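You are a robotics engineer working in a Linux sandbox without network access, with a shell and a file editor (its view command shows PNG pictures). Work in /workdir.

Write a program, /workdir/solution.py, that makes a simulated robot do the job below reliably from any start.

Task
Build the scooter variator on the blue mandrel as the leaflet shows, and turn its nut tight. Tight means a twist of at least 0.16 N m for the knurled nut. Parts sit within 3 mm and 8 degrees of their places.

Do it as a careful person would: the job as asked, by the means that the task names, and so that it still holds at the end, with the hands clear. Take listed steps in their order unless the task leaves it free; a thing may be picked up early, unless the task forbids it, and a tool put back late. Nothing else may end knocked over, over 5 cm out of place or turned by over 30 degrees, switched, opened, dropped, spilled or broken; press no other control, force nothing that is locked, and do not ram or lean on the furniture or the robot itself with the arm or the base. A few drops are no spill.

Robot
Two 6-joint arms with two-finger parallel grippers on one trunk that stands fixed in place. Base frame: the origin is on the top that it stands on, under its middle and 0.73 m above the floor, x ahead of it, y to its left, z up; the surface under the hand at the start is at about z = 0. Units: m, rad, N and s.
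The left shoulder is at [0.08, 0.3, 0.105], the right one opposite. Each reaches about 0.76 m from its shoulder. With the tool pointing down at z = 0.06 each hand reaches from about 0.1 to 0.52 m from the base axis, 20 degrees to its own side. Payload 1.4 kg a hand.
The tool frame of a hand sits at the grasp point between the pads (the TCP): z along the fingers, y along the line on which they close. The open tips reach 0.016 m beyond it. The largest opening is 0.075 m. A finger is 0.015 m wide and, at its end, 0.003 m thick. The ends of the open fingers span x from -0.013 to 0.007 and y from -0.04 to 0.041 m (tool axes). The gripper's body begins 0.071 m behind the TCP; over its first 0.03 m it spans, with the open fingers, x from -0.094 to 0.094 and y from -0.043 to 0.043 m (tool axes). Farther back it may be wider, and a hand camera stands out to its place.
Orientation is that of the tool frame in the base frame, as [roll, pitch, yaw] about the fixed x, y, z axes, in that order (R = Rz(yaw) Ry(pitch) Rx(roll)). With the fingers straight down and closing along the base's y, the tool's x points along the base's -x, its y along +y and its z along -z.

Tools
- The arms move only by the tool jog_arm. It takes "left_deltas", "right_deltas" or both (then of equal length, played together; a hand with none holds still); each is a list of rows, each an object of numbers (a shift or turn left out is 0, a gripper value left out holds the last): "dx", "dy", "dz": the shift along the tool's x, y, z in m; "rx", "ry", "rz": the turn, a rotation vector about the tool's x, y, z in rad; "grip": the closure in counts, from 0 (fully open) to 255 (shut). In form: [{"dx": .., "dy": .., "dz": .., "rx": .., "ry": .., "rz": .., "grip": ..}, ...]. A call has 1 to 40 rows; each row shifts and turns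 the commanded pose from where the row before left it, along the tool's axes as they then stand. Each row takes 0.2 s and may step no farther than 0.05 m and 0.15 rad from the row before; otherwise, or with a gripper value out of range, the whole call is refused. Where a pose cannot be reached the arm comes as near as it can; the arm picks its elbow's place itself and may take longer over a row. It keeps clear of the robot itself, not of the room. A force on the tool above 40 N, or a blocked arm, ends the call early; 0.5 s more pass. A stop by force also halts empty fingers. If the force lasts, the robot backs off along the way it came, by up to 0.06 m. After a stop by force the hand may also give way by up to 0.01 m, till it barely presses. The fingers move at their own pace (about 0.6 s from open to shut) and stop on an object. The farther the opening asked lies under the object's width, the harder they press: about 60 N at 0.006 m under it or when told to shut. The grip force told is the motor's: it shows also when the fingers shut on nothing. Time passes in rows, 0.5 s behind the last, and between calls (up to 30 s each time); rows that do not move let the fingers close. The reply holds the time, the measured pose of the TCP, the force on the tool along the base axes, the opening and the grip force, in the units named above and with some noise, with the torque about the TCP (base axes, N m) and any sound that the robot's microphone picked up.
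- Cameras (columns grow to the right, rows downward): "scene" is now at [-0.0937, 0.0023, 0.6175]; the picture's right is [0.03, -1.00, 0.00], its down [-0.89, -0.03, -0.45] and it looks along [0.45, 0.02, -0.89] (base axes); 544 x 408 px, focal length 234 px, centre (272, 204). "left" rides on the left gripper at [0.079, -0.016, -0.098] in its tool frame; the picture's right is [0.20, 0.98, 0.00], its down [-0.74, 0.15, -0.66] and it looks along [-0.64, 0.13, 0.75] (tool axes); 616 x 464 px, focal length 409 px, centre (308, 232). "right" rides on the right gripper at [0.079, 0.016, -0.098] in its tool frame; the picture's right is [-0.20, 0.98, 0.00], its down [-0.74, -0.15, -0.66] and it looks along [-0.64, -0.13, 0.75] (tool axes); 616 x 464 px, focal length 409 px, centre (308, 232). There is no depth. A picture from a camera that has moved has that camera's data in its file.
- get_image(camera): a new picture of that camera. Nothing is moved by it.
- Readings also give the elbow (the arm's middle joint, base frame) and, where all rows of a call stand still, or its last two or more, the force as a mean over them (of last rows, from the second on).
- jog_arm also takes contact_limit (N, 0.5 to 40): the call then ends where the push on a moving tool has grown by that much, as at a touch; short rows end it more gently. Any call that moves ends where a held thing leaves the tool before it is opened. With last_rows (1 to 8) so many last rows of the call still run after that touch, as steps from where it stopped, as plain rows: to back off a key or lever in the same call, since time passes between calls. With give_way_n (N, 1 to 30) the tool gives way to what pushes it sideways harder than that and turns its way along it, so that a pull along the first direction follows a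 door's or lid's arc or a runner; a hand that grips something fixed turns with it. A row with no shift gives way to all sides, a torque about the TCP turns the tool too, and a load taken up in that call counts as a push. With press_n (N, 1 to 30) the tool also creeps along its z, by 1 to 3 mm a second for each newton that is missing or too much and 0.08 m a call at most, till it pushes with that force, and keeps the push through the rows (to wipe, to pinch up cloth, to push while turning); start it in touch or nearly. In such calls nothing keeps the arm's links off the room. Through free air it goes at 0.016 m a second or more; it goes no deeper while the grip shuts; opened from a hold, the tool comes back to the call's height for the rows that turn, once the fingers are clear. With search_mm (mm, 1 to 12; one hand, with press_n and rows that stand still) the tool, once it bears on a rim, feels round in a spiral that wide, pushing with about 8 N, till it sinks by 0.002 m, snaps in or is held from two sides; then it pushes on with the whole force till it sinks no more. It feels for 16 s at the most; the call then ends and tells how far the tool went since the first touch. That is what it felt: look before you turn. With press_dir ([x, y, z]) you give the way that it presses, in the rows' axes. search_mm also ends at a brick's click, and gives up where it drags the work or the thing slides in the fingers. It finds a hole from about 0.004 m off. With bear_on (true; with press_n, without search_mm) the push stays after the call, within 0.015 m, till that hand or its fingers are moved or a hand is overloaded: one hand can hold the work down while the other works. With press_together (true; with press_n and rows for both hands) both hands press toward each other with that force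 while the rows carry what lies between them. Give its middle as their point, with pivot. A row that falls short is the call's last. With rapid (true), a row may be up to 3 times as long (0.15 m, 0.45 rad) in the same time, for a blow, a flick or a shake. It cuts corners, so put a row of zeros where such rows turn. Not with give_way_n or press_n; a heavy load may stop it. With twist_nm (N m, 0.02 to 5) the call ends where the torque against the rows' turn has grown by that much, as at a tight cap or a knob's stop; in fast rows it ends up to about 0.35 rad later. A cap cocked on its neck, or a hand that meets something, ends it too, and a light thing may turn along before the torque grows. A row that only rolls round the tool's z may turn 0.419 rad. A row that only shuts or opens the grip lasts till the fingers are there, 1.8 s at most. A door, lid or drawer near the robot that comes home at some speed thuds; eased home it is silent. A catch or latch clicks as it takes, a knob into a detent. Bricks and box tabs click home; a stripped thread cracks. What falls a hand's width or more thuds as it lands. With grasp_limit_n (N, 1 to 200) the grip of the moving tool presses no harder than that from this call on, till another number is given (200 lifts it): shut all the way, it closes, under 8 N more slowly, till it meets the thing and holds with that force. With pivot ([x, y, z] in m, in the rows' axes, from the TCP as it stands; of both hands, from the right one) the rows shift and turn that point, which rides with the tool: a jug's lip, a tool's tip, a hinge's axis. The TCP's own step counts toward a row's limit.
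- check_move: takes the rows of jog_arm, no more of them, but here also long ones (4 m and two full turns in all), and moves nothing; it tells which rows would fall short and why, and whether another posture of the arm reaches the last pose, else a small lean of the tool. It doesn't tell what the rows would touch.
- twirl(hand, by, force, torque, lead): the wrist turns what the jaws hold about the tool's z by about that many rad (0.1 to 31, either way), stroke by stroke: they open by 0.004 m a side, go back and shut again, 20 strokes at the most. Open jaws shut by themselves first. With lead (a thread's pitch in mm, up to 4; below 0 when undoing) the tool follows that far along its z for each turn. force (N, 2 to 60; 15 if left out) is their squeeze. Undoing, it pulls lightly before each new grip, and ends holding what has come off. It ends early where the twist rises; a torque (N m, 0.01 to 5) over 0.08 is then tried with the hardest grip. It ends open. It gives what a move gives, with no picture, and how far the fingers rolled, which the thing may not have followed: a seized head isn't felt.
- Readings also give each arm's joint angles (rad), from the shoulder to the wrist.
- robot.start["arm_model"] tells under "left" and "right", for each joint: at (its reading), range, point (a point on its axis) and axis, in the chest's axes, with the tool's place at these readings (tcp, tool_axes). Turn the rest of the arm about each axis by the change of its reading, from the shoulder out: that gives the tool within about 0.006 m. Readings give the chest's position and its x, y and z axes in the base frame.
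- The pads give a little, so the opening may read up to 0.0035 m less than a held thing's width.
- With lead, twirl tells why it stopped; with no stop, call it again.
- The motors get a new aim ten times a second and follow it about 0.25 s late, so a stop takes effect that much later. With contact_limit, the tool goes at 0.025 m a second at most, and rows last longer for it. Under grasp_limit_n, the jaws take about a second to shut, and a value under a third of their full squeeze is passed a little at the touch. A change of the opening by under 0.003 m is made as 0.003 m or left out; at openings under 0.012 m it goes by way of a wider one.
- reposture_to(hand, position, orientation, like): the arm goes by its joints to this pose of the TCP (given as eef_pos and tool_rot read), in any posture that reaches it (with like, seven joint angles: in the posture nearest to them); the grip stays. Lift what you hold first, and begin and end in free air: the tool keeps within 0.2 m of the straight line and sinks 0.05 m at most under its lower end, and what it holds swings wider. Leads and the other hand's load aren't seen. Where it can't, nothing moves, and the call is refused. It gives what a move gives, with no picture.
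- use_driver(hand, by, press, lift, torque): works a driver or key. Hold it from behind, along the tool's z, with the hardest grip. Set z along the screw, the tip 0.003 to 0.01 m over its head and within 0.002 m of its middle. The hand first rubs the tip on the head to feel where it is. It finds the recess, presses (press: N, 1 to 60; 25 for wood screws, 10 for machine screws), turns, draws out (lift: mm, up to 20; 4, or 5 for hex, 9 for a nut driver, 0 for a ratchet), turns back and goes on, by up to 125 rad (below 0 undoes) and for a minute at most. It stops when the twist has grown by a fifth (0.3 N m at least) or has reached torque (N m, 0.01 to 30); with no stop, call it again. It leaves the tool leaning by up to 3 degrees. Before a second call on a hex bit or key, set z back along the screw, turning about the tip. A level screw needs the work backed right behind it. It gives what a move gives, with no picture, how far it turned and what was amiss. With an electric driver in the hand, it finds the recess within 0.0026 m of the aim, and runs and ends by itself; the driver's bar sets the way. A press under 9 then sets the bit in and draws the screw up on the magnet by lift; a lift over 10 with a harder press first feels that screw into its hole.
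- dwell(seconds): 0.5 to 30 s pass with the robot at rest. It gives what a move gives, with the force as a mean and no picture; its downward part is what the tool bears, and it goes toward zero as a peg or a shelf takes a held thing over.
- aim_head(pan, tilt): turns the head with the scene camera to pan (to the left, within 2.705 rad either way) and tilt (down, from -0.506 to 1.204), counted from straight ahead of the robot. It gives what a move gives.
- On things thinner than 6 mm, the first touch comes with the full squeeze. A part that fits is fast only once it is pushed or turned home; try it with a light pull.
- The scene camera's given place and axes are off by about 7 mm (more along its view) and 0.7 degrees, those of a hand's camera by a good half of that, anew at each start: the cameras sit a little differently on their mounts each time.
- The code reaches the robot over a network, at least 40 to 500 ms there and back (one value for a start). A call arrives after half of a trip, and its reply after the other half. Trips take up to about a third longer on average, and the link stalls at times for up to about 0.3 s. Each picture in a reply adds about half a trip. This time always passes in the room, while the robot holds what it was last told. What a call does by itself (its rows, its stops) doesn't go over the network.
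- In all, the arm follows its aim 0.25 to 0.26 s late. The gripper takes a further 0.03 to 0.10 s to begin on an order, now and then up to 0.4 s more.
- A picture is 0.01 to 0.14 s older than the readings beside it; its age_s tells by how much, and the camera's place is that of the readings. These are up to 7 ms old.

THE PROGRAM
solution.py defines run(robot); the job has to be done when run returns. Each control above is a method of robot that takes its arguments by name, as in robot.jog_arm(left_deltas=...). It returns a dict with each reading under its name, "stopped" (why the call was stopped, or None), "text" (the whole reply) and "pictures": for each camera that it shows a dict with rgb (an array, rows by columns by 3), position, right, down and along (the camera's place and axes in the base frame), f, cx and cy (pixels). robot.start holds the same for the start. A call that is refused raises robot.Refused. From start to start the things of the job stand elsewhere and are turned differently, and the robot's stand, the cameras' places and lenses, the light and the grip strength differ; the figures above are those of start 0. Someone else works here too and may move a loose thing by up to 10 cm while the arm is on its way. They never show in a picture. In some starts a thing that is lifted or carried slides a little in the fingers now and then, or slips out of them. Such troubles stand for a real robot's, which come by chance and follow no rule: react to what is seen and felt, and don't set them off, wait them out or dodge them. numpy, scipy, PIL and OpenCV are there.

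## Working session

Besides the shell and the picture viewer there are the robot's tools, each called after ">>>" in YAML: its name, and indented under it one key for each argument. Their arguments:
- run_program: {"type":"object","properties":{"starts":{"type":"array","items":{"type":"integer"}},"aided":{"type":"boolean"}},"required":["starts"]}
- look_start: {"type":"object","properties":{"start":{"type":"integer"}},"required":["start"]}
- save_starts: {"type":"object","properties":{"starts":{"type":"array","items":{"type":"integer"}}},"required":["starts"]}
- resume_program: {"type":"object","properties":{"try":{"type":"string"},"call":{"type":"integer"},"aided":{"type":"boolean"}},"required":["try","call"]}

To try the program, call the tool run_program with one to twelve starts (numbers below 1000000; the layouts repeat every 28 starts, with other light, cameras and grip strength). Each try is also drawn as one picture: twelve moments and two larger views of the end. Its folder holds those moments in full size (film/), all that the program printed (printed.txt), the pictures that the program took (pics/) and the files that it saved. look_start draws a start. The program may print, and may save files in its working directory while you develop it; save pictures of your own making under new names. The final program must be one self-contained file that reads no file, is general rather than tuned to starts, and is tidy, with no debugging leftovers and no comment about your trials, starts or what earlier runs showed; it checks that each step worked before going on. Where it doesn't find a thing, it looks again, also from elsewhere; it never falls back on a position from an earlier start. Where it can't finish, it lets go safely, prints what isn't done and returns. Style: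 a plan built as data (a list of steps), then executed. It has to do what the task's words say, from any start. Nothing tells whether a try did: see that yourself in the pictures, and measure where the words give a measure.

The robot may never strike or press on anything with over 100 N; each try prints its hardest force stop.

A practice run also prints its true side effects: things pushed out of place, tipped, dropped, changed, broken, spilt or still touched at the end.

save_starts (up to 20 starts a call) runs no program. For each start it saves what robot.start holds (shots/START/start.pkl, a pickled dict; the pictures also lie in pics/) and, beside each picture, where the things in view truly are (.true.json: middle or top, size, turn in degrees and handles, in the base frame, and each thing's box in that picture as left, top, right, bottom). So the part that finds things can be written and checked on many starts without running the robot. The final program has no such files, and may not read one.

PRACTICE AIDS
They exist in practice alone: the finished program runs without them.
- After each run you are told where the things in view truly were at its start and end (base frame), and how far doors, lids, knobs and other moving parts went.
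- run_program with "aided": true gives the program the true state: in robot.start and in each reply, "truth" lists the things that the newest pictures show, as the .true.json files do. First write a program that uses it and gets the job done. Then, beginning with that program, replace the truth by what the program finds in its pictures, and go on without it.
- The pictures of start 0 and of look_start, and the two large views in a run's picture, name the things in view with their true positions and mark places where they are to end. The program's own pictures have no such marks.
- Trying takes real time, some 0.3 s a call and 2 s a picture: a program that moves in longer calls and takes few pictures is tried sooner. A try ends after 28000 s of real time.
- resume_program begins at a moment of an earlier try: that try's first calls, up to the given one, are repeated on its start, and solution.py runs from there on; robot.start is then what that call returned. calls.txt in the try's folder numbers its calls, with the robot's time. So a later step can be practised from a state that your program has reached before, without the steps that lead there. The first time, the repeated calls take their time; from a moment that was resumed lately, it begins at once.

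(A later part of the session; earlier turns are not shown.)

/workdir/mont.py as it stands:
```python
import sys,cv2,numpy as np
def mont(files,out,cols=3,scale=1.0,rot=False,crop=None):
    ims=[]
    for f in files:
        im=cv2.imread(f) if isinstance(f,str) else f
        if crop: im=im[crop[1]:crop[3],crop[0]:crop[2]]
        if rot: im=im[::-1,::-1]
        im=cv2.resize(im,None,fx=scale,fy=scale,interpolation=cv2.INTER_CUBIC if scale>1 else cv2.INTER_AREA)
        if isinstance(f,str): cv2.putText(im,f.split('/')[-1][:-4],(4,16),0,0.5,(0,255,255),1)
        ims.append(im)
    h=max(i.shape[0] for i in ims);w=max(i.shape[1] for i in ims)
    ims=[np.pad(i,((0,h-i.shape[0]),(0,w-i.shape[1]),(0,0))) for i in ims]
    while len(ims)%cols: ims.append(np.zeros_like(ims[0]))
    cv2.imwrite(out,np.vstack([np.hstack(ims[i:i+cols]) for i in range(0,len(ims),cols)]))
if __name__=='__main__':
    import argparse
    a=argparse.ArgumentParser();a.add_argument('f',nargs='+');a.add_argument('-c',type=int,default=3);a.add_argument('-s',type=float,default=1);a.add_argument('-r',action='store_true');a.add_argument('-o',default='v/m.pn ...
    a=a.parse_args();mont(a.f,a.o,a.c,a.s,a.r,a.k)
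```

```bash
cd /workdir; cat > kin.py <<'E'
import numpy as np
from scipy.spatial.transform import Rotation as Rot
def rx(a): c,s=np.cos(a),np.sin(a); return np.array([[1,0,0],[0,c,-s],[0,s,c]])
def ry(a): c,s=np.cos(a),np.sin(a); return np.array([[c,0,s],[0,1,0],[-s,0,c]])
def rz(a): c,s=np.cos(a),np.sin(a); return np.array([[c,-s,0],[s,c,0],[0,0,1]])
E
python3 - <<'E'
import pickle,numpy as np
from kin import *
np.set_printoptions(precision=5,suppress=True,linewidth=200)
for i in (0,3,11,15):
  d=pickle.load(open(f'shots/{i}/start.pkl','rb'))
  for h in ('left','right'):
    m=d['arm_model'][h]
    q=np.array(m['at']);P=np.array(m['point']);A=np.array(m['axis']);t=np.array(m['tcp']);T=np.array(m['tool_axes']).T
    # move to q=(0,0,0,pi/2+..)
    ref=np.array([0,0,0,np.pi/2,np.pi/2,np.pi/2,0])
    P=P.copy();A=A.copy()
    for j in range(7):
        if j==2: continue
        Rj=Rot.from_rotvec(A[j]/np.linalg.norm(A[j])*(ref[j]-q[j])).as_matrix()
        for k in range(j+1,7): P[k]=P[j]+Rj@(P[k]-P[j]);A[k]=Rj@A[k]
        t=P[j]+Rj@(t-P[j]);T=Rj@T
    print(i,h,P[[0,1,3,4,5,6]].ravel(),t,Rot.from_matrix(T@np.diag([-1,1,-1])).as_rotvec(),d['chest position'])
    if i==0: print(A[[0,1,3,4,5,6]].round(3).tolist())
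    c=d['pictures'][h];R=Rot.from_euler('xyz',d[h+'_tool_rot']).as_matrix();p=np.array(d[h+'_eef_pos'])
    print('   cam',R.T@(c['position']-p),R.T@c['right'],R.T@c['down'],R.T@c['along'])
E
```

```text
0 left [ 0.06     0.3     -0.0409   0.08     0.30001  0.       0.07994  0.29995  0.26406  0.325    0.29995  0.32404  0.36442  0.29996  0.24999  0.32499  0.3      0.21474] [0.28101 0.30004 0.08377] [ 0.00005 -0.00009  0.00004] [-0.0001, -0.0, 0.1049]
[[0.0, 0.0, -1.0], [0.0, 1.0, 0.0], [0.0, 1.0, 0.0], [0.0, 1.0, 0.0], [1.0, -0.0, 0.0], [-0.0, -0.0, 1.0]]
   cam [ 0.07824 -0.01785 -0.0982 ] [0.20366 0.97899 0.00101] [-0.73903  0.15446 -0.65574] [-0.64217  0.13289  0.75507]
0 right [ 0.06    -0.3     -0.0409   0.08    -0.29997  0.       0.08    -0.29997  0.26404  0.32495 -0.29997  0.32403  0.36449 -0.29998  0.24998  0.32492 -0.30002  0.21476] [ 0.28099 -0.29996  0.08372] [-0.00003  0.00003  0.00009] [-0.0001, -0.0, 0.1049]
[[0.0, 0.0, 1.0], [-0.0, 1.0, 0.0], [-0.0, 1.0, 0.0], [-0.0, 1.0, 0.0], [-1.0, -0.0, 0.0], [-0.0, -0.0, -1.0]]
   cam [ 0.0784   0.01677 -0.09756] [-0.20249  0.9793   0.0037 ] [-0.73949 -0.15044 -0.65613] [-0.64189 -0.13552  0.75472]
3 left [ 0.06     0.3     -0.0409   0.08     0.29993  0.       0.08001  0.3      0.264    0.32499  0.30001  0.32404  0.36447  0.30006  0.24998  0.32502  0.30002  0.21473] [0.28099 0.30003 0.08373] [-0.      -0.00004  0.00008] [0.0001, 0.0001, 0.1051]
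   cam [ 0.0797  -0.01721 -0.09858] [0.203   0.97924 0.00128] [-0.73802  0.15393 -0.65692] [-0.64359  0.13243  0.75391]
3 right [ 0.06    -0.3     -0.0409   0.08    -0.3      0.       0.07997 -0.30001  0.26398  0.32503 -0.29997  0.32405  0.36452 -0.30005  0.25006  0.325   -0.30005  0.21474] [ 0.28095 -0.29999  0.08375] [ 0.00002  0.00013 -0.00004] [0.0001, 0.0001, 0.1051]
   cam [ 0.07811  0.01605 -0.09732] [-0.20273  0.97926 -0.00072] [-0.73799 -0.15332 -0.65723] [-0.64367 -0.13277  0.7537 ]
11 left [ 0.06     0.3     -0.0409   0.07999  0.29999 -0.       0.07999  0.29996  0.26399  0.32503  0.30004  0.32406  0.36449  0.30004  0.24997  0.32504  0.30002  0.21474] [0.28098 0.30002 0.0837 ] [0.00008 0.00009 0.00003] [-0.0001, -0.0002, 0.105]
   cam [ 0.07639 -0.01586 -0.09907] [0.20355 0.97904 0.00117] [-0.73924  0.15448 -0.65544] [-0.64197  0.13258  0.75522]
11 right [ 0.06    -0.3     -0.0409   0.08    -0.30001  0.       0.07994 -0.29997  0.26403  0.325   -0.29996  0.32399  0.36445 -0.30006  0.24999  0.32502 -0.30005  0.21468] [ 0.28103 -0.29997  0.0837 ] [ 0.00007 -0.00001 -0.00013] [-0.0001, -0.0002, 0.105]
   cam [ 0.07904  0.01669 -0.0974 ] [-0.20148  0.97947 -0.0004 ] [-0.73883 -0.15214 -0.65642] [-0.64302 -0.13191  0.75432]
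15 left [ 0.06     0.3     -0.0409   0.08     0.29993  0.       0.07993  0.29994  0.26405  0.32496  0.29998  0.32402  0.3645   0.30004  0.25005  0.32503  0.29999  0.21471] [0.28099 0.30007 0.08372] [-0.00001 -0.00015  0.00004] [0.0001, 0.0, 0.1051]
   cam [ 0.08015 -0.01639 -0.09853] [ 0.20138  0.97957 -0.00195] [-0.73833  0.15051 -0.65742] [-0.64365  0.13381  0.75356]
15 right [ 0.06    -0.3     -0.0409   0.08    -0.30001 -0.       0.07994 -0.30001  0.26406  0.32501 -0.29994  0.32403  0.36448 -0.30004  0.2501   0.32498 -0.30004  0.21471] [ 0.28097 -0.30002  0.08378] [ 0.00005 -0.00012 -0.00002] [0.0001, 0.0, 0.1051]
   cam [ 0.07837  0.01602 -0.09766] [-0.20365  0.97903 -0.00045] [-0.73811 -0.15382 -0.65695] [-0.64319 -0.13334  0.75399]
```

```bash
cd /workdir; cat >> kin.py <<'E'
DOWN=np.diag([-1.,1,-1])
SIDE={'left':1,'right':-1}
LO=np.array([-2.583,-1.536,0.035,-1.536,0.035,-2.059]);HI=np.array([3.019,2.059,3.054,1.536,3.107,2.059])
UP,FORE,BEND,LINK=0.264,np.hypot(.245,.06),np.arctan2(.06,.245),0.074
TOOL=np.array([0.044,0,0.1663])
def fk(h,q):
    s=SIDE[h];Z=rz(-s*q[0]);f=q[1]+q[2]-BEND;ph=q[1]+q[2]+q[3]
    r=0.02+UP*np.sin(q[1])+FORE*np.sin(f)+LINK*np.sin(ph);z=0.105+UP*np.cos(q[1])+FORE*np.cos(f)+LINK*np.cos(ph)
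    R=Z@ry(ph-np.pi)@rx(s*(q[4]-np.pi/2))@rz(s*q[5])@DOWN
    return np.array([0.06,0.3*s,0])+Z@[r,0,z]+R@TOOL,R
def ik(h,p,R):
    s=SIDE[h];W=p-R@TOOL-[0.06,0.3*s,0.105];psi=np.arctan2(W[1],W[0]);A=rz(-psi)@R@DOWN
    pit=np.arctan2(A[0,2],A[2,2]);q5=-np.arcsin(np.clip(A[1,2],-1,1));q6=np.arctan2(A[1,0],A[1,1]);ph=pit+np.pi
    r=np.hypot(W[0],W[1])-0.02-LINK*np.sin(ph);z=W[2]-LINK*np.cos(ph)
    c=(r*r+z*z-UP**2-FORE**2)/(2*UP*FORE)
    if abs(c)>1: return None
    e=np.arccos(c);q2=np.arctan2(r,z)-np.arctan2(FORE*np.sin(e),UP+FORE*np.cos(e));q3=e+BEND
    return np.array([-s*psi,q2,q3,ph-q2-q3,np.pi/2+s*q5,s*q6])
def margin(h,p,R):
    q=ik(h,p,R)
    return -9 if q is None else min((q-LO).min(),(HI-q).min())
E
python3 - <<'E'
import pickle,numpy as np,cv2
from kin import *
np.set_printoptions(precision=4,suppress=True,linewidth=200)
for i in (0,11):
  d=pickle.load(open(f'shots/{i}/start.pkl','rb'))
  for h in ('left','right'):
    q=np.delete(d['arm_model'][h]['at'],2);p,R=fk(h,q);R0=Rot.from_euler('xyz',d[h+'_tool_rot']).as_matrix()
    print(p-d[h+'_eef_pos'],Rot.from_matrix(R@R0.T).as_rotvec(),ik(h,p,R)-q)
print('max z for lean (deg) x radius')
for lean in (0,5,10,15,20,25,30,45):
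    row=[]
    for r in (.1,.15,.2,.25,.3,.35,.4,.45,.5,.55,.6):
        zs=[z for z in np.arange(0,.5,.002) if margin('left',np.array([.06+r,.3,z]),ry(-np.radians(lean))@DOWN)>0.0]
        row.append((min(zs),max(zs)) if zs else (np.nan,np.nan))
    print(lean,np.array(row)[:,1],np.array(row)[:2,0])
ims=[cv2.imread(f'shots/{i}/pics/000_left.png')[130:250,140:460] for i in range(12)]
from mont import mont
mont(ims,'v/m.png',4,1)
E
```

```text
[-0.0002  0.0002 -0.0002] [ 0.001  -0.0005  0.0007] [ 0. -0.  0.  0.  0.  0.]
[ 0.0001 -0.     -0.0001] [-0.0009 -0.      0.0002] [-0.  0. -0.  0.  0. -0.]
[-0.      0.0001  0.0001] [-0.0006 -0.      0.0002] [ 0.  0. -0.  0.  0.  0.]
[-0.      0.0002  0.0002] [ 0.0011 -0.0011  0.001 ] [ 0.  0. -0.  0.  0.  0.]
max z for lean (deg) x radius
0 [0.148 0.168 0.178 0.178 0.168 0.146 0.11  0.05    nan   nan   nan] [0. 0.]
5 [0.158 0.182 0.194 0.198 0.19  0.172 0.142 0.092   nan   nan   nan] [0. 0.]
10 [0.168 0.196 0.212 0.218 0.212 0.198 0.172 0.128 0.046   nan   nan] [0. 0.]
15 [0.18  0.212 0.23  0.238 0.236 0.224 0.2   0.162 0.094   nan   nan] [0. 0.]
20 [0.194 0.228 0.248 0.258 0.258 0.25  0.228 0.194 0.134 0.028   nan] [0. 0.]
25 [0.208 0.246 0.268 0.28  0.282 0.274 0.256 0.224 0.17  0.084   nan] [0. 0.]
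30 [0.226 0.266 0.29  0.302 0.306 0.3   0.282 0.252 0.202 0.13  0.01 ] [0. 0.]
45 [0.29  0.334 0.36  0.374 0.378 0.372 0.358 0.33  0.29  0.24  0.172] [0.062 0.   ]
```

View /workdir/v/m.png

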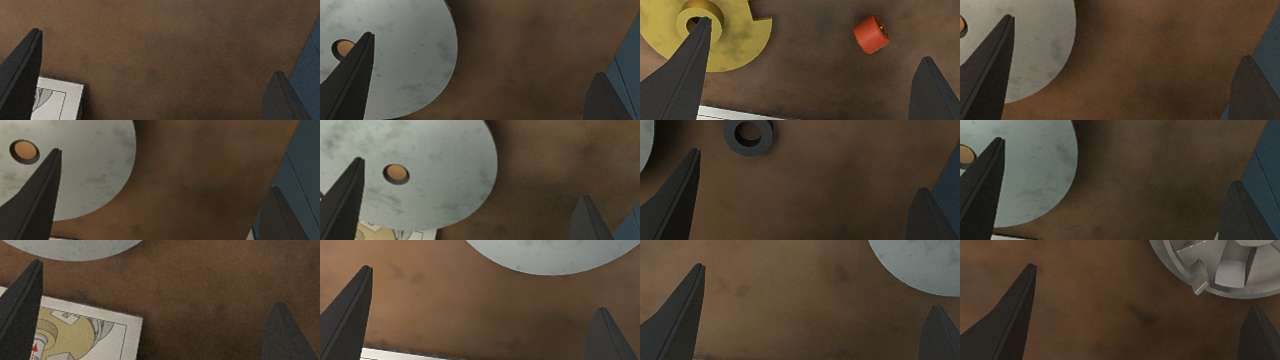

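```bash
cd /workdir; cat > base1.py <<'E'
import pickle, time, os, sys, atexit
np.set_printoptions(precision=4, suppress=True, linewidth=200)
CAM={'left':np.array([.079,-.016,-.098]),'right':np.array([.079,.016,-.098])}
ALONG={'left':np.array([-.642,.133,.755]),'right':np.array([-.642,-.133,.755])}
LOG=[]
def save(): pickle.dump(LOG,open('log.pkl','wb'))
def rpy(a): return Rot.from_euler('xyz', a).as_matrix()
def lg(R): return Rot.from_matrix(R).as_rotvec()
def ex(v): return Rot.from_rotvec(v).as_matrix()
class Arm:
    def __init__(s, robot, h):
        s.r, s.h = robot, h
        s.upd(robot.start)
        s.pc, s.Rc = s.p.copy(), s.R.copy()
        s.base=np.array([.06,.3*SIDE[h],0])
    def upd(s, o):
        s.o = o
        s.p = np.array(o[s.h + '_eef_pos']); s.R = rpy(o[s.h + '_tool_rot']); s.q=np.delete(o[s.h+'_joint angles'],2)
    def ori(s,p,lean=0,yaw=0,side=0):
        d=np.array(p)-s.base
        return rz(np.arctan2(d[1],d[0]))@ry(-np.radians(lean))@rx(np.radians(side))@rz(np.radians(yaw))@DOWN
    def play(s,poses,grip=None,**kw):
        rows=[];p,R=s.pc,s.Rc
        for p2,R2 in poses:
            row=dict(zip(('dx','dy','dz','rx','ry','rz'),map(float,(*(R.T@(p2-p)),*lg(R.T@R2)))))
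            if grip is not None: row['grip']=grip
            rows.append(row);p,R=p2,R2
        for i in range(0,len(rows),40):
            o=s.r.jog_arm(**{s.h+'_deltas':rows[i:i+40]},**kw)
        s.pc,s.Rc=p,R;s.upd(o)
        if o['stopped']:
            print('STOP',o['stopped'])
            if 'commanded pose is now' in o['text']: s.pc,s.Rc=s.p.copy(),s.R.copy()
        LOG.append(dict(k='move',h=s.h,pc=s.pc.copy(),Rc=s.Rc.copy(),o={k:v for k,v in o.items() if k!='pictures'}))
        return o
    def goq(s,q,**kw):
        q0=ik(s.h,s.pc,s.Rc)
        for n in range(1,200):
            P=[fk(s.h,q0+(q-q0)*k/n) for k in range(n+1)]
            if all(np.linalg.norm(a[0]-b[0])<0.04 and np.linalg.norm(lg(a[1].T@b[1]))<0.14 for a,b in zip(P,P[1:])): break
        return s.play(P[1:],**kw)
    def go(s,p,R,**kw):
        p=np.array(p,float)
        if margin(s.h,p,R)<0.02: print('unreachable',p);return None
        return s.goq(ik(s.h,p,R),**kw)
    def line(s,p,R=None,step=0.03,**kw):
        p=np.array(p,float);R=s.Rc if R is None else R;rv=lg(s.Rc.T@R)
        n=max(1,int(np.ceil(max(np.linalg.norm(p-s.pc)/step,np.linalg.norm(rv)/.14))))
        return s.play([(s.pc+(p-s.pc)*k/n,s.Rc@ex(rv*k/n)) for k in range(1,n+1)],**kw)
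    def pic(s,tag='',cam=None):
        o=s.r.get_image(camera=cam or s.h)
        LOG.append(dict(k='pic',h=s.h,cam=cam or s.h,tag=tag,pic=o['pictures'][cam or s.h],truth=o.get('truth'),o={k:v for k,v in s.o.items() if k!='pictures'}))
        return o
    def view(s,T,d,lean=0,yaw=0,side=0,tag='',up=0.):
        R=s.ori(T,lean,yaw,side);a=R@(ALONG[s.h]+up*np.array([.74,-.15*SIDE[s.h],.66]));p=np.array(T)-d*a/np.linalg.norm(a)-R@CAM[s.h]
        if s.go(p,R): s.pic(tag)
E
cat kin.py base1.py > solution.py; cat >> solution.py <<'E'
def run(robot):
    t0=time.time()
    L = Arm(robot, 'left'); R = Arm(robot, 'right')
    rng=np.random.default_rng(0)
    o=robot.check_move(left_deltas=[dict(dz=-0.02)]);print(o['text'])
    o=robot.check_move(left_deltas=[dict(dz=-0.2)]);print(o['text'])
    for A in (L,R):
        s=SIDE[A.h]
        p=np.array([.33,.27*s,.16]);A.go(p,A.ori(p,15))
        q0=ik(A.h,A.pc,A.Rc)
        q=q0.copy()
        for sg,n in ((1,8),(-1,16),(1,12)):
            for k in range(n):
                q=q+sg*0.005*np.array([1,1,-1,1,1,1]);A.goq(q)
        for k in range(24):
            while True:
                p=np.array([rng.uniform(.12,.38),s*rng.uniform(-.0,.3),rng.uniform(.17,.24)])
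                Rr=A.ori(p,rng.uniform(0,35),rng.uniform(-70,70),rng.uniform(-15,15))
                if margin(A.h,p,Rr)>0.08 and np.linalg.norm((p-A.base)[:2])>0.2 and (p[0]>.22 or s*p[1]>.14): break
            A.go(p,Rr);A.pic('rand')
        p=np.array([.25,.36*s,.2]);A.go(p,A.ori(p,15))
    save();print(time.time()-t0)
E
```

```text
(no output)
```

>>> run_program:
  starts: [0]

```text
start 0: the program ran to its end; ended at 210 s after 174 calls; force stops 0; side effects: none; picture: runs/004_start0/film.png
truly, at the start (base frame, m): blue mandrel middle [0.275, 0.045, 0.065], turned -90.0 degrees; finned fixed pulley middle [0.402, 0.12, 0.036], turned -93.0 degrees; brass shim middle [0.25, 0.141, 0.017], turned -88.0 degrees; steel boss middle [0.347, 0.294, 0.017], turned -45.0 degrees; sliding pulley middle [0.237, 0.26, 0.024], turned -3.0 degrees; orange roller middle [0.42, -0.02, 0.01], turned 79.0 degrees; orange roller middle [0.016, -0.137, 0.01], turned 27.0 degrees; orange roller middle [0.27, -0.094, 0.01], turned 146.0 degrees; orange roller middle [0.076, -0.026, 0.01], turned 45.0 degrees; orange roller middle [0.117, -0.163, 0.01], turned 153.0 degrees; orange roller middle [0.281, -0.038, 0.01], turned 26.0 degrees; gold ramp plate middle [0.359, -0.176, 0.009], turned 114.0 degrees; white slide middle [0.361, 0.0, 0.009], turned 108.0 degrees; white slide middle [0.116, -0.116, 0.009], turned -112.0 degrees; white slide middle [0.448, 0.03, 0.009], turned -6.0 degrees; dark spacer middle [0.153, -0.017, 0.005], turned 89.0 degrees
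truly, at the end (base frame, m): blue mandrel middle [0.275, 0.045, 0.065], turned -90.0 degrees; finned fixed pulley middle [0.402, 0.12, 0.036], turned -93.0 degrees; brass shim middle [0.25, 0.141, 0.017], turned -88.0 degrees; steel boss middle [0.347, 0.294, 0.017], turned -45.0 degrees; sliding pulley middle [0.237, 0.26, 0.024], turned -3.0 degrees; orange roller middle [0.42, -0.02, 0.01], turned 79.0 degrees; orange roller middle [0.016, -0.137, 0.01], turned 27.0 degrees; orange roller middle [0.27, -0.094, 0.01], turned 146.0 degrees; orange roller middle [0.076, -0.026, 0.01], turned 45.0 degrees; orange roller middle [0.117, -0.163, 0.01], turned 153.0 degrees; orange roller middle [0.281, -0.038, 0.01], turned 26.0 degrees; gold ramp plate middle [0.359, -0.176, 0.009], turned 114.0 degrees; white slide middle [0.361, 0.0, 0.009], turned 108.0 degrees; white slide middle [0.116, -0.116, 0.009], turned -112.0 degrees; white slide middle [0.448, 0.03, 0.009], turned -6.0 degrees; dark spacer middle [0.153, -0.017, 0.005], turned 89.0 degrees
every row is in reach
left hand would fall short: row 1 (row 1: joint 4 at its end (1 is at the shoulder); short by 0.16 m and 0.0 rad; no clear posture reaches the last pose from here)
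281.1535668373108
```

```bash
cd /workdir; python3 - <<'E'
import pickle,numpy as np
from kin import *
np.set_printoptions(precision=1,suppress=True,linewidth=200)
L=pickle.load(open('runs/004_start0/log.pkl','rb'))
for h in ('left','right'):
    prev=None;k=0
    for e in L:
        if e['k']=='move' and e['h']==h:
            o=e['o'];qc=ik(h,e['pc'],e['Rc']);q=ik(h,np.array(o[h+'_eef_pos']),Rot.from_euler('xyz',o[h+'_tool_rot']).as_matrix());q=np.delete(o[h+'_joint angles'],2)
            if prev is not None and (h=='left' or k>36) and (k>36 or k%2==0): print(h[0],k,'dcmd',np.round((qc-prev)*1000).astype(int),'err',np.round((q-qc)*1000).astype(int),'F',o[h+'_contact_force'])
            prev=qc;k+=1
E
```

```text
l 2 dcmd [ 5  5 -5  5  5  5] err [ -2   0   1  11 -14   7] F [1.8, 0.8, 1.8]
l 4 dcmd [ 5  5 -5  5  5  5] err [ -7  -8  11   1 -17  -3] F [-0.7, 2.0, -0.6]
l 6 dcmd [ 5  5 -5  5  5  5] err [-14 -18  21  -9 -23 -11] F [-4.0, 2.0, -2.0]
l 8 dcmd [ 5  5 -5  5  5  5] err [-10 -17  27 -19 -18 -17] F [-7.4, 3.3, -5.9]
l 10 dcmd [-5 -5  5 -5 -5 -5] err [ 0 -7 15 -9 -8 -6] F [-5.2, 1.4, -3.1]
l 12 dcmd [-5 -5  5 -5 -5 -5] err [5 1 5 1 1 3] F [0.4, -1.0, 0.1]
l 14 dcmd [-5 -5  5 -5 -5 -5] err [10 11 -5 11  9 11] F [5.5, -2.4, 2.7]
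l 16 dcmd [-5 -5  5 -5 -5 -5] err [  9  19 -11  19  17  17] F [7.6, -2.0, 5.2]
l 18 dcmd [-5 -5  5 -5 -5 -5] err [  7  22 -12  22  17  15] F [9.1, -2.4, 4.6]
l 20 dcmd [-5 -5  5 -5 -5 -5] err [ 12  23 -15  23  25  20] F [7.3, -3.1, 5.3]
l 22 dcmd [-5 -5  5 -5 -5 -5] err [ 12  26 -18  25  21  20] F [5.6, -3.1, 4.9]
l 24 dcmd [-5 -5  5 -5 -5 -5] err [  9  26 -16  21  19  19] F [7.9, -2.5, 4.1]
l 26 dcmd [ 5  5 -5  5  5  5] err [ 1 16 -6 11  7  9] F [2.0, 0.2, 1.0]
l 28 dcmd [ 5  5 -5  5  5  5] err [-4  6  4 -1 -1  1] F [0.6, 0.6, -0.6]
l 30 dcmd [ 5  5 -5  5  5  5] err [-7 -2 14 -9 -9 -9] F [-2.1, 2.4, -2.2]
l 32 dcmd [ 5  5 -5  5  5  5] err [ -5 -12  24 -19 -14 -12] F [-4.9, 2.0, -4.6]
l 34 dcmd [ 5  5 -5  5  5  5] err [ -8 -15  25 -24 -17 -12] F [-6.4, 3.2, -6.7]
l 36 dcmd [ 5  5 -5  5  5  5] err [-11 -20  28 -24 -22 -22] F [-6.8, 2.9, -6.2]
l 37 dcmd [-164 -352  201  -50 -472  388] err [  9  16 -16  27  35 -29] F [3.7, -0.2, 5.3]
l 38 dcmd [ 705  142 -264  -37  515   23] err [  5 -14  21  24 -30  -7] F [-3.9, 4.6, -6.8]
l 39 dcmd [ -88  152   72  -56 -193 -434] err [  3 -14 -14  24  25  33] F [-1.2, -0.8, 4.1]
l 40 dcmd [ 322 -135   90  -51  275 -527] err [ -3  20 -17  25 -25  36] F [5.2, -4.1, 5.2]
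l 41 dcmd [ 194  167 -112  134  -11  162] err [ -9 -13  29 -42  -7 -33] F [-2.3, 6.1, -7.1]
l 42 dcmd [-1068  -224   268  -230   105  1544] err [ 10  14 -10  25 -11 -31] F [6.3, -1.7, 5.4]
l 43 dcmd [  219   206  -302   335    37 -1153] err [ -3 -16  24 -27 -14  42] F [-6.0, 3.7, -6.7]
l 44 dcmd [ 135  119 -142   55 -227  688] err [ -5 -22  29 -27  28 -41] F [-6.5, 4.4, -6.8]
l 45 dcmd [ -24  182 -222  -28 -298  -41] err [  8 -24  39  -7  39  17] F [-8.5, 0.6, -6.2]
l 46 dcmd [   75  -391   484  -372    64 -1148] err [ -2  27 -24  35 -11  41] F [7.5, -1.8, 5.4]
l 47 dcmd [-317 -135   29  117  274 1456] err [ 12  15 -13 -27 -18 -35] F [6.8, -2.1, 4.4]
l 48 dcmd [ 403  477 -349   84 -321 -596] err [ -4 -20  20 -21  26  27] F [-7.3, 4.4, -7.4]
l 49 dcmd [  640   -55  -158   280   445 -1384] err [ -7  33  14 -16 -25  39] F [1.0, 0.6, -5.3]
l 50 dcmd [-901 -111  169 -158 -511 1789] err [ 15  24 -11  21  28 -29] F [8.2, -1.8, 7.2]
l 51 dcmd [ 534  142 -195  196  472 -693] err [  1 -21  27 -23 -18  32] F [-5.7, 7.1, -9.0]
l 52 dcmd [-697 -580  718 -378 -271 -396] err [ 5 11 -9 38 29 27] F [3.3, -3.0, 5.0]
l 53 dcmd [-115  599 -621  326 -169 1002] err [  6 -14  22 -32  24 -41] F [-8.8, -2.1, -6.1]
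l 54 dcmd [ 244 -463  504 -253  541  134] err [-11  17 -21  45 -49 -23] F [3.7, 0.2, 5.6]
l 55 dcmd [ 407  225 -376  -17  -97 -759] err [  2 -18  27  22  24  39] F [-4.0, 4.9, -7.2]
l 56 dcmd [  -3  174 -175  180   22 -445] err [  2 -15  22 -22  -4  35] F [-6.6, 5.7, -9.0]
l 57 dcmd [  60 -674  741 -221    3  871] err [ -8   9 -17  30  13 -33] F [3.0, 0.3, 5.8]
l 58 dcmd [-214  544 -388  -18   -1 -265] err [  9 -19  34  11  -6  22] F [-7.2, 2.9, -6.7]
l 59 dcmd [ 220   -4  -42   56 -290 -572] err [ -6  -9  31 -22  23  32] F [-3.9, 4.4, -7.1]
l 60 dcmd [  -6  -55   78   80  273 -640] err [  1  24 -12 -24 -26  37] F [5.6, -5.8, 3.6]
l 61 dcmd [-996 -201   32  215 -184  976] err [  8  15 -20 -16  22 -30] F [4.8, 0.5, 5.9]
r 37 dcmd [ 844   31  -34  175  181 -851] err [ -3 -16  20 -22 -20  30] F [-2.1, -5.1, -4.7]
r 38 dcmd [-730  -37 -102  -81 -279   95] err [ 6 21 16 24 32 -9] F [0.1, -0.6, -4.5]
r 39 dcmd [ 262 -179  170 -207  374  169] err [ -7  15 -20  33 -51 -26] F [5.0, 1.5, 5.1]
r 40 dcmd [-255  140 -184   17 -170  330] err [  6 -17  26  14  28 -30] F [-5.4, -0.7, -5.4]
r 41 dcmd [ -39 -169  280   48 -216  368] err [  8  26 -15 -22  32 -35] F [5.1, 3.8, 4.3]
r 42 dcmd [ 321  203 -362  223  220   13] err [-11 -14  33 -52 -37 -18] F [-3.3, -3.6, -6.7]
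r 43 dcmd [-267 -269  281   14   60  475] err [  5  17 -21 -17 -19 -35] F [4.3, 2.8, 4.4]
r 44 dcmd [  522   338   -58  -465   166 -1361] err [-11 -14  21  27 -26  31] F [-3.6, -5.6, -3.7]
r 45 dcmd [ -56 -119 -138  366 -251 1133] err [  8  22  16 -21  24 -39] F [-0.4, 1.0, -4.7]
r 46 dcmd [-402  -34   18   48 -424  -30] err [  7  14 -15 -19  33  12] F [5.8, 2.8, 4.3]
r 47 dcmd [ 441   13  -44  -80  540 -978] err [-11 -11  19  21 -20  17] F [-3.3, -4.7, -6.9]
r 48 dcmd [  10  318 -218   10   19  225] err [ -3  -8  26  11 -18 -30] F [-5.3, -4.6, -5.3]
r 49 dcmd [-282 -535  490 -171  -58 1193] err [  7  12 -16  24  18 -39] F [2.1, 3.5, 5.4]
r 50 dcmd [ 250  122  -49  253  -75 -163] err [-12 -10  22 -31  19  13] F [-3.3, -4.3, -6.4]
r 51 dcmd [ -213   360  -372  -141  -186 -1032] err [ 2 -3 11 22 23 24] F [-6.7, -3.4, -6.5]
r 52 dcmd [  84 -503  528 -119  183 1269] err [-13  13 -23  30 -26 -44] F [4.1, 0.0, 4.9]
r 53 dcmd [  117   433  -557   262   125 -1404] err [ -7 -15  22 -25 -21  37] F [-4.0, -6.0, -7.9]
r 54 dcmd [-237 -167  225 -249   91   -8] err [  4  17 -23  41 -21  12] F [4.0, 4.5, 6.0]
r 55 dcmd [ 389 -152  107   60 -113 1015] err [-14  12 -20 -14  14 -54] F [3.9, 2.7, 4.0]
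r 56 dcmd [-1078   160    60  -144  -541   277] err [  6 -13 -11  16  38 -15] F [0.0, -0.3, 3.5]
r 57 dcmd [ 827  279 -384  186  174 -505] err [ -7 -20  26 -23 -28  19] F [-5.6, -4.2, -6.5]
r 58 dcmd [ -48 -211  125 -101  430  459] err [  8  20 -20  23 -30 -32] F [4.4, 5.2, 5.8]
r 59 dcmd [-270 -228  328  219 -509   91] err [ 12  12 -18 -19  43  -8] F [3.9, 2.5, 3.7]
r 60 dcmd [-304   42  -27 -285   42  208] err [  0 -10   4  37 -11 -27] F [-3.4, 1.6, -0.4]
r 61 dcmd [ -323   -86   -40   351   197 -1010] err [  2  14  25 -33 -23  44] F [0.4, 0.9, -3.8]
```

```bash
cd /workdir; cat > ba.py <<'E'
import pickle,numpy as np,cv2,sys
from kin import *
from scipy.optimize import least_squares
from scipy.sparse import lil_matrix
np.set_printoptions(precision=2,suppress=True,linewidth=200)
def camR(p): 
    M=np.c_[p['right'],p['down'],p['along']];u,s,v=np.linalg.svd(M);return u@v
def fingermask(ims):
    g=np.array([cv2.cvtColor(i,cv2.COLOR_RGB2LAB) for i in ims]).astype(float)
    sd=g.std(0);m=((sd[...,2]<2.0)).astype(np.uint8)
    m=cv2.morphologyEx(m,cv2.MORPH_OPEN,np.ones((5,5)));return cv2.dilate(m,np.ones((13,13)))
def feats(P):
    sift=cv2.SIFT_create(2500,contrastThreshold=0.012)
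    masks={h:fingermask([e['pic']['rgb'] for e in P if e['cam']==h]) for h in {e['cam'] for e in P}}
    for e in P:
        g=cv2.cvtColor(e['pic']['rgb'],cv2.COLOR_RGB2GRAY);g=cv2.GaussianBlur(g,(0,0),0.8);g=cv2.createCLAHE(3,(4,4)).apply(g)
        k,d=sift.detectAndCompute(g,(1-masks[e['cam']])*255);e['kp']=np.array([x.pt for x in k]);e['d']=d
    return masks
def tracks(P):
    par={}
    def find(a):
        while par.setdefault(a,a)!=a: par[a]=par[par[a]];a=par[a]
        return a
    bf=cv2.BFMatcher();K=np.array([[409.3,0,308],[0,409.3,232],[0,0,1]])
    for i,a in enumerate(P):
        for j in range(i):
            b=P[j];m=[x for x,y in bf.knnMatch(a['d'],b['d'],k=2) if x.distance<0.75*y.distance]
            if len(m)<12: continue
            pa=a['kp'][[x.queryIdx for x in m]];pb=b['kp'][[x.trainIdx for x in m]]
            E,inl=cv2.findEssentialMat(pa,pb,K,cv2.RANSAC,0.999,1.0)
            if inl is None or inl.sum()<12: continue
            for x,ok in zip(m,inl.ravel()):
                if ok: par[find((i,x.queryIdx))]=find((j,x.trainIdx))
    T={}
    for a in list(par): T.setdefault(find(a),[]).append(a)
    return [t for t in T.values() if len(t)>=3 and len({i for i,_ in t})==len(t)]
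def bundle(P,T):
    C=np.array([e['pic']['position'] for e in P]);R=np.array([camR(e['pic']) for e in P])
    X=[];obs=[]
    for t in T:
        A=np.zeros((3,3));b=np.zeros(3);ds=[]
        for i,k in t:
            u,v=P[i]['kp'][k];d=R[i]@[(u-307.5)/409.3,(v-231.5)/409.3,1];d/=np.linalg.norm(d);M=np.eye(3)-np.outer(d,d);A+=M;b+=M@C[i];ds.append(d)
        if np.linalg.eigvalsh(A)[0]<0.03: continue
        x=np.linalg.solve(A,b)
        ang=[np.arccos(d@(x-C[i])/np.linalg.norm(x-C[i])) for d,(i,k) in zip(ds,t)]
        if max(ang)>0.1 or np.linalg.norm(x)>1.2: continue
        obs+=[(i,len(X),*P[i]['kp'][k]) for i,k in t];X.append(x)
    X=np.array(X);obs=np.array(obs);n=len(P);print(len(X),len(obs),np.bincount(obs[:,0].astype(int),minlength=n))
    ci=obs[:,0].astype(int);pi=obs[:,1].astype(int);uv=obs[:,2:]
    C1=C.copy();R1=R.copy();f=409.3;k1=0.
    from scipy.sparse import coo_matrix,diags
    from scipy.sparse.linalg import spsolve
    for it in range(25):
        y=np.einsum('nji,nj->ni',R1[ci],X[pi]-C1[ci]);xn=y[:,:2]/y[:,2:];r2=(xn**2).sum(1)[:,None]
        r=f*xn*(1+k1*r2)+[307.5,231.5]-uv;e=np.linalg.norm(r,axis=1);sc=max(0.6,20*0.6**it);w=1/(1+(e/sc)**2)
        D=np.zeros((len(y),2,3));D[:,0,0]=D[:,1,1]=f/y[:,2];D[:,:,2]=-f*xn/y[:,2:]
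        JX=np.einsum('nij,nkj->nik',D,R1[ci]);Jr=np.cross(JX,(X[pi]-C1[ci])[:,None,:])
        J=np.concatenate([-JX,Jr,JX,xn[:,:,None],(f*xn*r2)[:,:,None]],2)*np.sqrt(w)[:,None,None]
        N=6*n+3*len(X)+2
        cols=np.concatenate([6*ci[:,None]+np.arange(6),6*n+3*pi[:,None]+np.arange(3),np.tile([N-2,N-1],(len(y),1))],1)
        Js=coo_matrix((J.ravel(),(np.repeat(np.arange(2*len(y)),11),np.repeat(cols[:,None,:],2,1).ravel())),(2*len(y),N)).tocsr()
        pw=np.r_[np.tile([1/.02]*3+[1/.1]*3,n)**2,np.full(3*len(X),10.),1e-4,1e-2]
        pr=np.r_[np.c_[C1-C,Rot.from_matrix(R1@R.transpose(0,2,1)).as_rotvec()].ravel(),np.zeros(3*len(X)+2)]
        dx=-spsolve((Js.T@Js+diags(pw)).tocsc(),Js.T@(r*np.sqrt(w)[:,None]).ravel()+pw*pr)
        d=dx[:6*n].reshape(n,6);C1+=d[:,:3];R1=Rot.from_rotvec(d[:,3:]).as_matrix()@R1;X+=dx[6*n:-2].reshape(-1,3)
        if it>10: f+=dx[-2];k1+=dx[-1]
    print('median',np.median(e),'f',f,'k1',k1)
    return C1,R1,X,ci,pi,uv,e
if __name__=='__main__':
    L=pickle.load(open(sys.argv[1]+'/log.pkl','rb'));P=[e for e in L if e['k']=='pic' and e['cam']!='scene']
    feats(P);T=tracks(P);out=bundle(P,T);pickle.dump(out,open(sys.argv[1]+'/ba.pkl','wb'))
E
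time python3 ba.py runs/004_start0
```

```text
1170 7293 [182 209 229 162 133   0  54 112 220 253  62 205  58 227 234 118  90  53 213 277 122 183 183 165  75  94 145 141 168 167 129 153 149 178 157 172 166 134 172 151 163 164 175  97 162 198 122 117]
median 0.2629944319906503 f 409.6561701514486 k1 0.0008518192808886368
real	1m42.181s
user	2m6.990s
sys	0m0.987s
```

```bash
cd /workdir; cat > fit1.py <<'E'
import pickle,numpy as np,sys
from kin import *
from ba import camR
from scipy.optimize import least_squares
np.set_printoptions(precision=2,suppress=True,linewidth=200)
run=sys.argv[1]
L=pickle.load(open(run+'/log.pkl','rb'));P=[]
for e in L:
    if e['k']=='move': last=e
    elif e['cam']!='scene': e['qc']=ik(e['h'],last['pc'],last['Rc']);P.append(e)
C1,R1,X,ci,pi,uv,er=pickle.load(open(run+'/ba.pkl','rb'))
good=np.bincount(ci[er<1],minlength=len(P))>25
# level by the bench
cnt=np.bincount(pi[er<1],minlength=len(X));B=X[(abs(X[:,2])<0.03)&(X[:,0]<.45)&(cnt>=3)]
w=np.ones(len(B))
for it in range(30):
    A=np.c_[B[:,:2],np.ones(len(B))];c=np.linalg.lstsq(A*w[:,None],B[:,2]*w,rcond=None)[0];r=B[:,2]-A@c;w=1/np.sqrt(1+(r/max(.0004,.01*.7**it))**2)**2
print('plane',c*1000,(abs(r)<.001).sum(),len(B))
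n=np.array([-c[0],-c[1],1]);n/=np.linalg.norm(n);G=Rot.align_vectors([[0,0,1]],[n])[0].as_matrix()
C1=(C1-[0,0,c[2]])@G.T;R1=G@R1;X=(X-[0,0,c[2]])@G.T
def grav(h,q):
    # horizontal levers of lumped masses about each joint
    s=SIDE[h];p,R=fk(h,q);Z=rz(-s*q[0]);f=q[1]+q[2]-BEND;ph=q[1]+q[2]+q[3];b=np.array([.06,.3*s,0])
    S=b+Z@[.02,0,.105];E=S+Z@[UP*np.sin(q[1]),0,UP*np.cos(q[1])];J4=E+Z@[FORE*np.sin(f),0,FORE*np.cos(f)];W=p-R@TOOL
    ms=[(1.4,(S+E)/2,1),(1.0,(E+J4)/2,2),(.45,(J4+W)/2,3),(.4,W,4),(.7,W+R@[0.01,0,.08],5)]
    ax=[Z@[0,0,-s],Z[:,1],Z[:,1],Z[:,1],Z@ry(ph-np.pi)@[s,0,0],-s*R[:,2]];pt=[b,S,E,J4,W,W]
    return np.array([sum(ax[j]@np.cross(c-pt[j],[0,0,-9.81*m]) for m,c,k in ms if k>=j) for j in range(6)])
D=[]
for i,e in enumerate(P):
    if not good[i]: continue
    h=e['h'];o=e['o'];p=np.array(o[h+'_eef_pos']);R=Rot.from_euler('xyz',o[h+'_tool_rot']).as_matrix();q=np.delete(o[h+'_joint angles'],2)
    q=(q+ik(h,p,R))/2;p,R=fk(h,q)
    D.append(dict(h=h,q=q,g=grav(h,q),sg=np.clip((e['qc']-q)/.012,-1,1),mc=R.T@(e['pic']['position']-p),mR=R.T@camR(e['pic']),C=C1[i],R=R1[i]))
M={h:(np.mean([d['mc'] for d in D if d['h']==h],0),Rot.from_matrix([d['mR'] for d in D if d['h']==h]).mean().as_matrix()) for h in SIDE}
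print({h:np.std([d['mc'] for d in D if d['h']==h],0)*1000 for h in SIDE})
def res(x,use):
    out=[];Z=rz(x[2])
    for d in D:
        a=x[4:].reshape(2,-1)[0 if d['h']=='left' else 1]
        q=d['q']+use[0]*a[:6]+use[1]*a[12:18]*d['g']+use[2]*a[18:24]*d['sg']+use[3]*a[24:30]*(d['q']-[0,.3,1.3,1.3,1.57,0])
        p,R=fk(d['h'],q);mc,mR=M[d['h']]
        c=p+R@(mc+a[6:9]);Rc=R@Rot.from_rotvec(a[9:12]).as_matrix()@mR
        out.append(np.r_[(Z@d['C']*(1+x[3])+[x[0],x[1],0]-c)*1000,np.degrees(Rot.from_matrix(Z@d['R']@Rc.T).as_rotvec())*3])
    return np.array(out)
for use in ([0,0,0,0],[1,0,0,0],[1,1,0,0],[1,1,1,0],[1,1,1,1]):
    pw=np.r_[0,0,0,0,np.tile([10]*6+[100]*3+[50]*3+[5]*6+[10]*6+[10]*6,2)]
    s=least_squares(lambda x:np.r_[res(x,use).ravel(),x*pw],np.zeros(64));r=res(s.x,use);a=s.x[4:].reshape(2,-1)*1000
    print(use,'rms',r.std(0)/[1,1,1,3,3,3],s.x[:4]*1000)
    for k in range(2): print('   off',a[k,:6],'mount',a[k,6:12],'grav',a[k,12:18],'back',a[k,18:24],'gain',a[k,24:])
print(np.array([d['g'] for d in D]).mean(0),np.array([d['g'] for d in D]).std(0))
Xw=(rz(s.x[2])@X.T).T*(1+s.x[3])+[s.x[0],s.x[1],0]
pickle.dump(((rz(s.x[2])@C1.T).T*(1+s.x[3])+[s.x[0],s.x[1],0],rz(s.x[2])@R1,Xw,good),open(run+'/world.pkl','wb'))
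E
python3 fit1.py runs/004_start0
```

```text
plane [-10.29  19.59  17.9 ] 20 117
{'left': array([1.07, 2.56, 1.37]), 'right': array([0.86, 1.81, 0.99])}
[0, 0, 0, 0] rms [4.12 3.71 2.83 1.46 1.79 1.17] [  1.88 -10.35  18.55  16.9 ]
   off [ 0.  0.  0.  0. -0. -0.] mount [  4.12   4.23  19.59  13.98  55.68 -37.04] grav [-0. -0.  0.  0. -0.  0.] back [-0.  0.  0.  0. -0. -0.] gain [-0.  0.  0. -0. -0.  0.]
   off [-0. -0. -0.  0. -0. -0.] mount [ -0.02  -5.26   2.07  -1.19 -69.01 -57.9 ] grav [0. 0. 0. 0. 0. 0.] back [0. 0. 0. 0. 0. 0.] gain [0. 0. 0. 0. 0. 0.]
[1, 0, 0, 0] rms [1.49 1.39 1.44 0.45 0.45 0.54] [ 2.33  0.62 49.48 11.96]
   off [-74.67 -24.67  93.92 -18.83 -40.53  -4.48] mount [ 0.73  4.8   5.88 -2.6  11.11 -2.2 ] grav [-0.  0.  0.  0.  0. -0.] back [ 0.  0. -0.  0.  0. -0.] gain [ 0.  0.  0. -0. -0. -0.]
   off [  69.28   12.96    4.36 -105.47   16.18  -30.78] mount [ 2.45 -1.11 -4.9   2.75  4.36 -0.52] grav [0. 0. 0. 0. 0. 0.] back [0. 0. 0. 0. 0. 0.] gain [0. 0. 0. 0. 0. 0.]
[1, 1, 0, 0] rms [1.51 1.3  1.41 0.37 0.4  0.48] [ 1.1   0.51 46.81 12.96]
   off [-70.6  -25.6  189.79 -31.67 -40.28  -3.75] mount [-0.    4.85  3.44 -2.52  9.64 -2.21] grav [  -0.     -0.21  -15.46    6.02  -34.46 -272.49] back [-0. -0. -0.  0.  0.  0.] gain [ 0. -0. -0.  0. -0. -0.]
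   off [  67.74   -3.12  125.4  -110.63   15.58  -29.72] mount [ 2.2  -1.12 -8.12  4.76  3.49 -0.49] grav [  -0.      2.53  -19.64  -10.78   -8.48 -113.73] back [0. 0. 0. 0. 0. 0.] gain [0. 0. 0. 0. 0. 0.]
[1, 1, 1, 0] rms [1.16 1.15 1.46 0.35 0.35 0.29] [ 2.32  0.63 49.54 11.45]
   off [-72.6  -31.22 195.21 -40.12 -41.03  -0.56] mount [-0.79  5.07  3.95 -3.96  8.33 -2.39] grav [  0.     0.54 -15.93  22.68 -11.17 -82.26] back [-3.43 -1.55  0.01  3.67  5.    8.77] gain [ 0.  0. -0. -0. -0.  0.]
   off [  70.61    3.55   75.46 -115.78   17.4   -31.1 ] mount [ 1.47 -1.3  -6.55  2.51  1.55 -0.51] grav [ -0.     1.7  -11.29   7.57  -6.15 -55.1 ] back [-4.12 -1.12 -2.96  3.94  1.67  6.16] gain [0. 0. 0. 0. 0. 0.]
[1, 1, 1, 1] rms [0.97 1.05 1.45 0.36 0.37 0.26] [ 3.03  0.9  50.2   9.97]
   off [-73.25 -65.26 154.   -51.3  -40.38  -1.9 ] mount [-1.03  4.88  3.54 -2.77 11.73 -2.22] grav [ 0.    4.59 -7.08 44.26 66.11 32.14] back [-3.5  -1.3   0.36  3.06  5.05  7.48] gain [ -1.03 -32.57  -6.87  43.58  40.64   8.7 ]
   off [  75.37   17.3    51.99 -121.45   17.67  -30.7 ] mount [ 1.18 -1.39 -6.75  2.52  3.1  -0.47] grav [ -0.    -0.14  -6.27  13.41  32.95 -34.09] back [-3.46 -0.93 -2.76  3.47  1.78  6.24] gain [-6.25 11.95 -4.38 18.45 19.47  2.9 ]
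[ 0.    4.49  5.39  0.52 -0.02 -0.  ] [0.   1.38 0.16 0.15 0.11 0.02]
```

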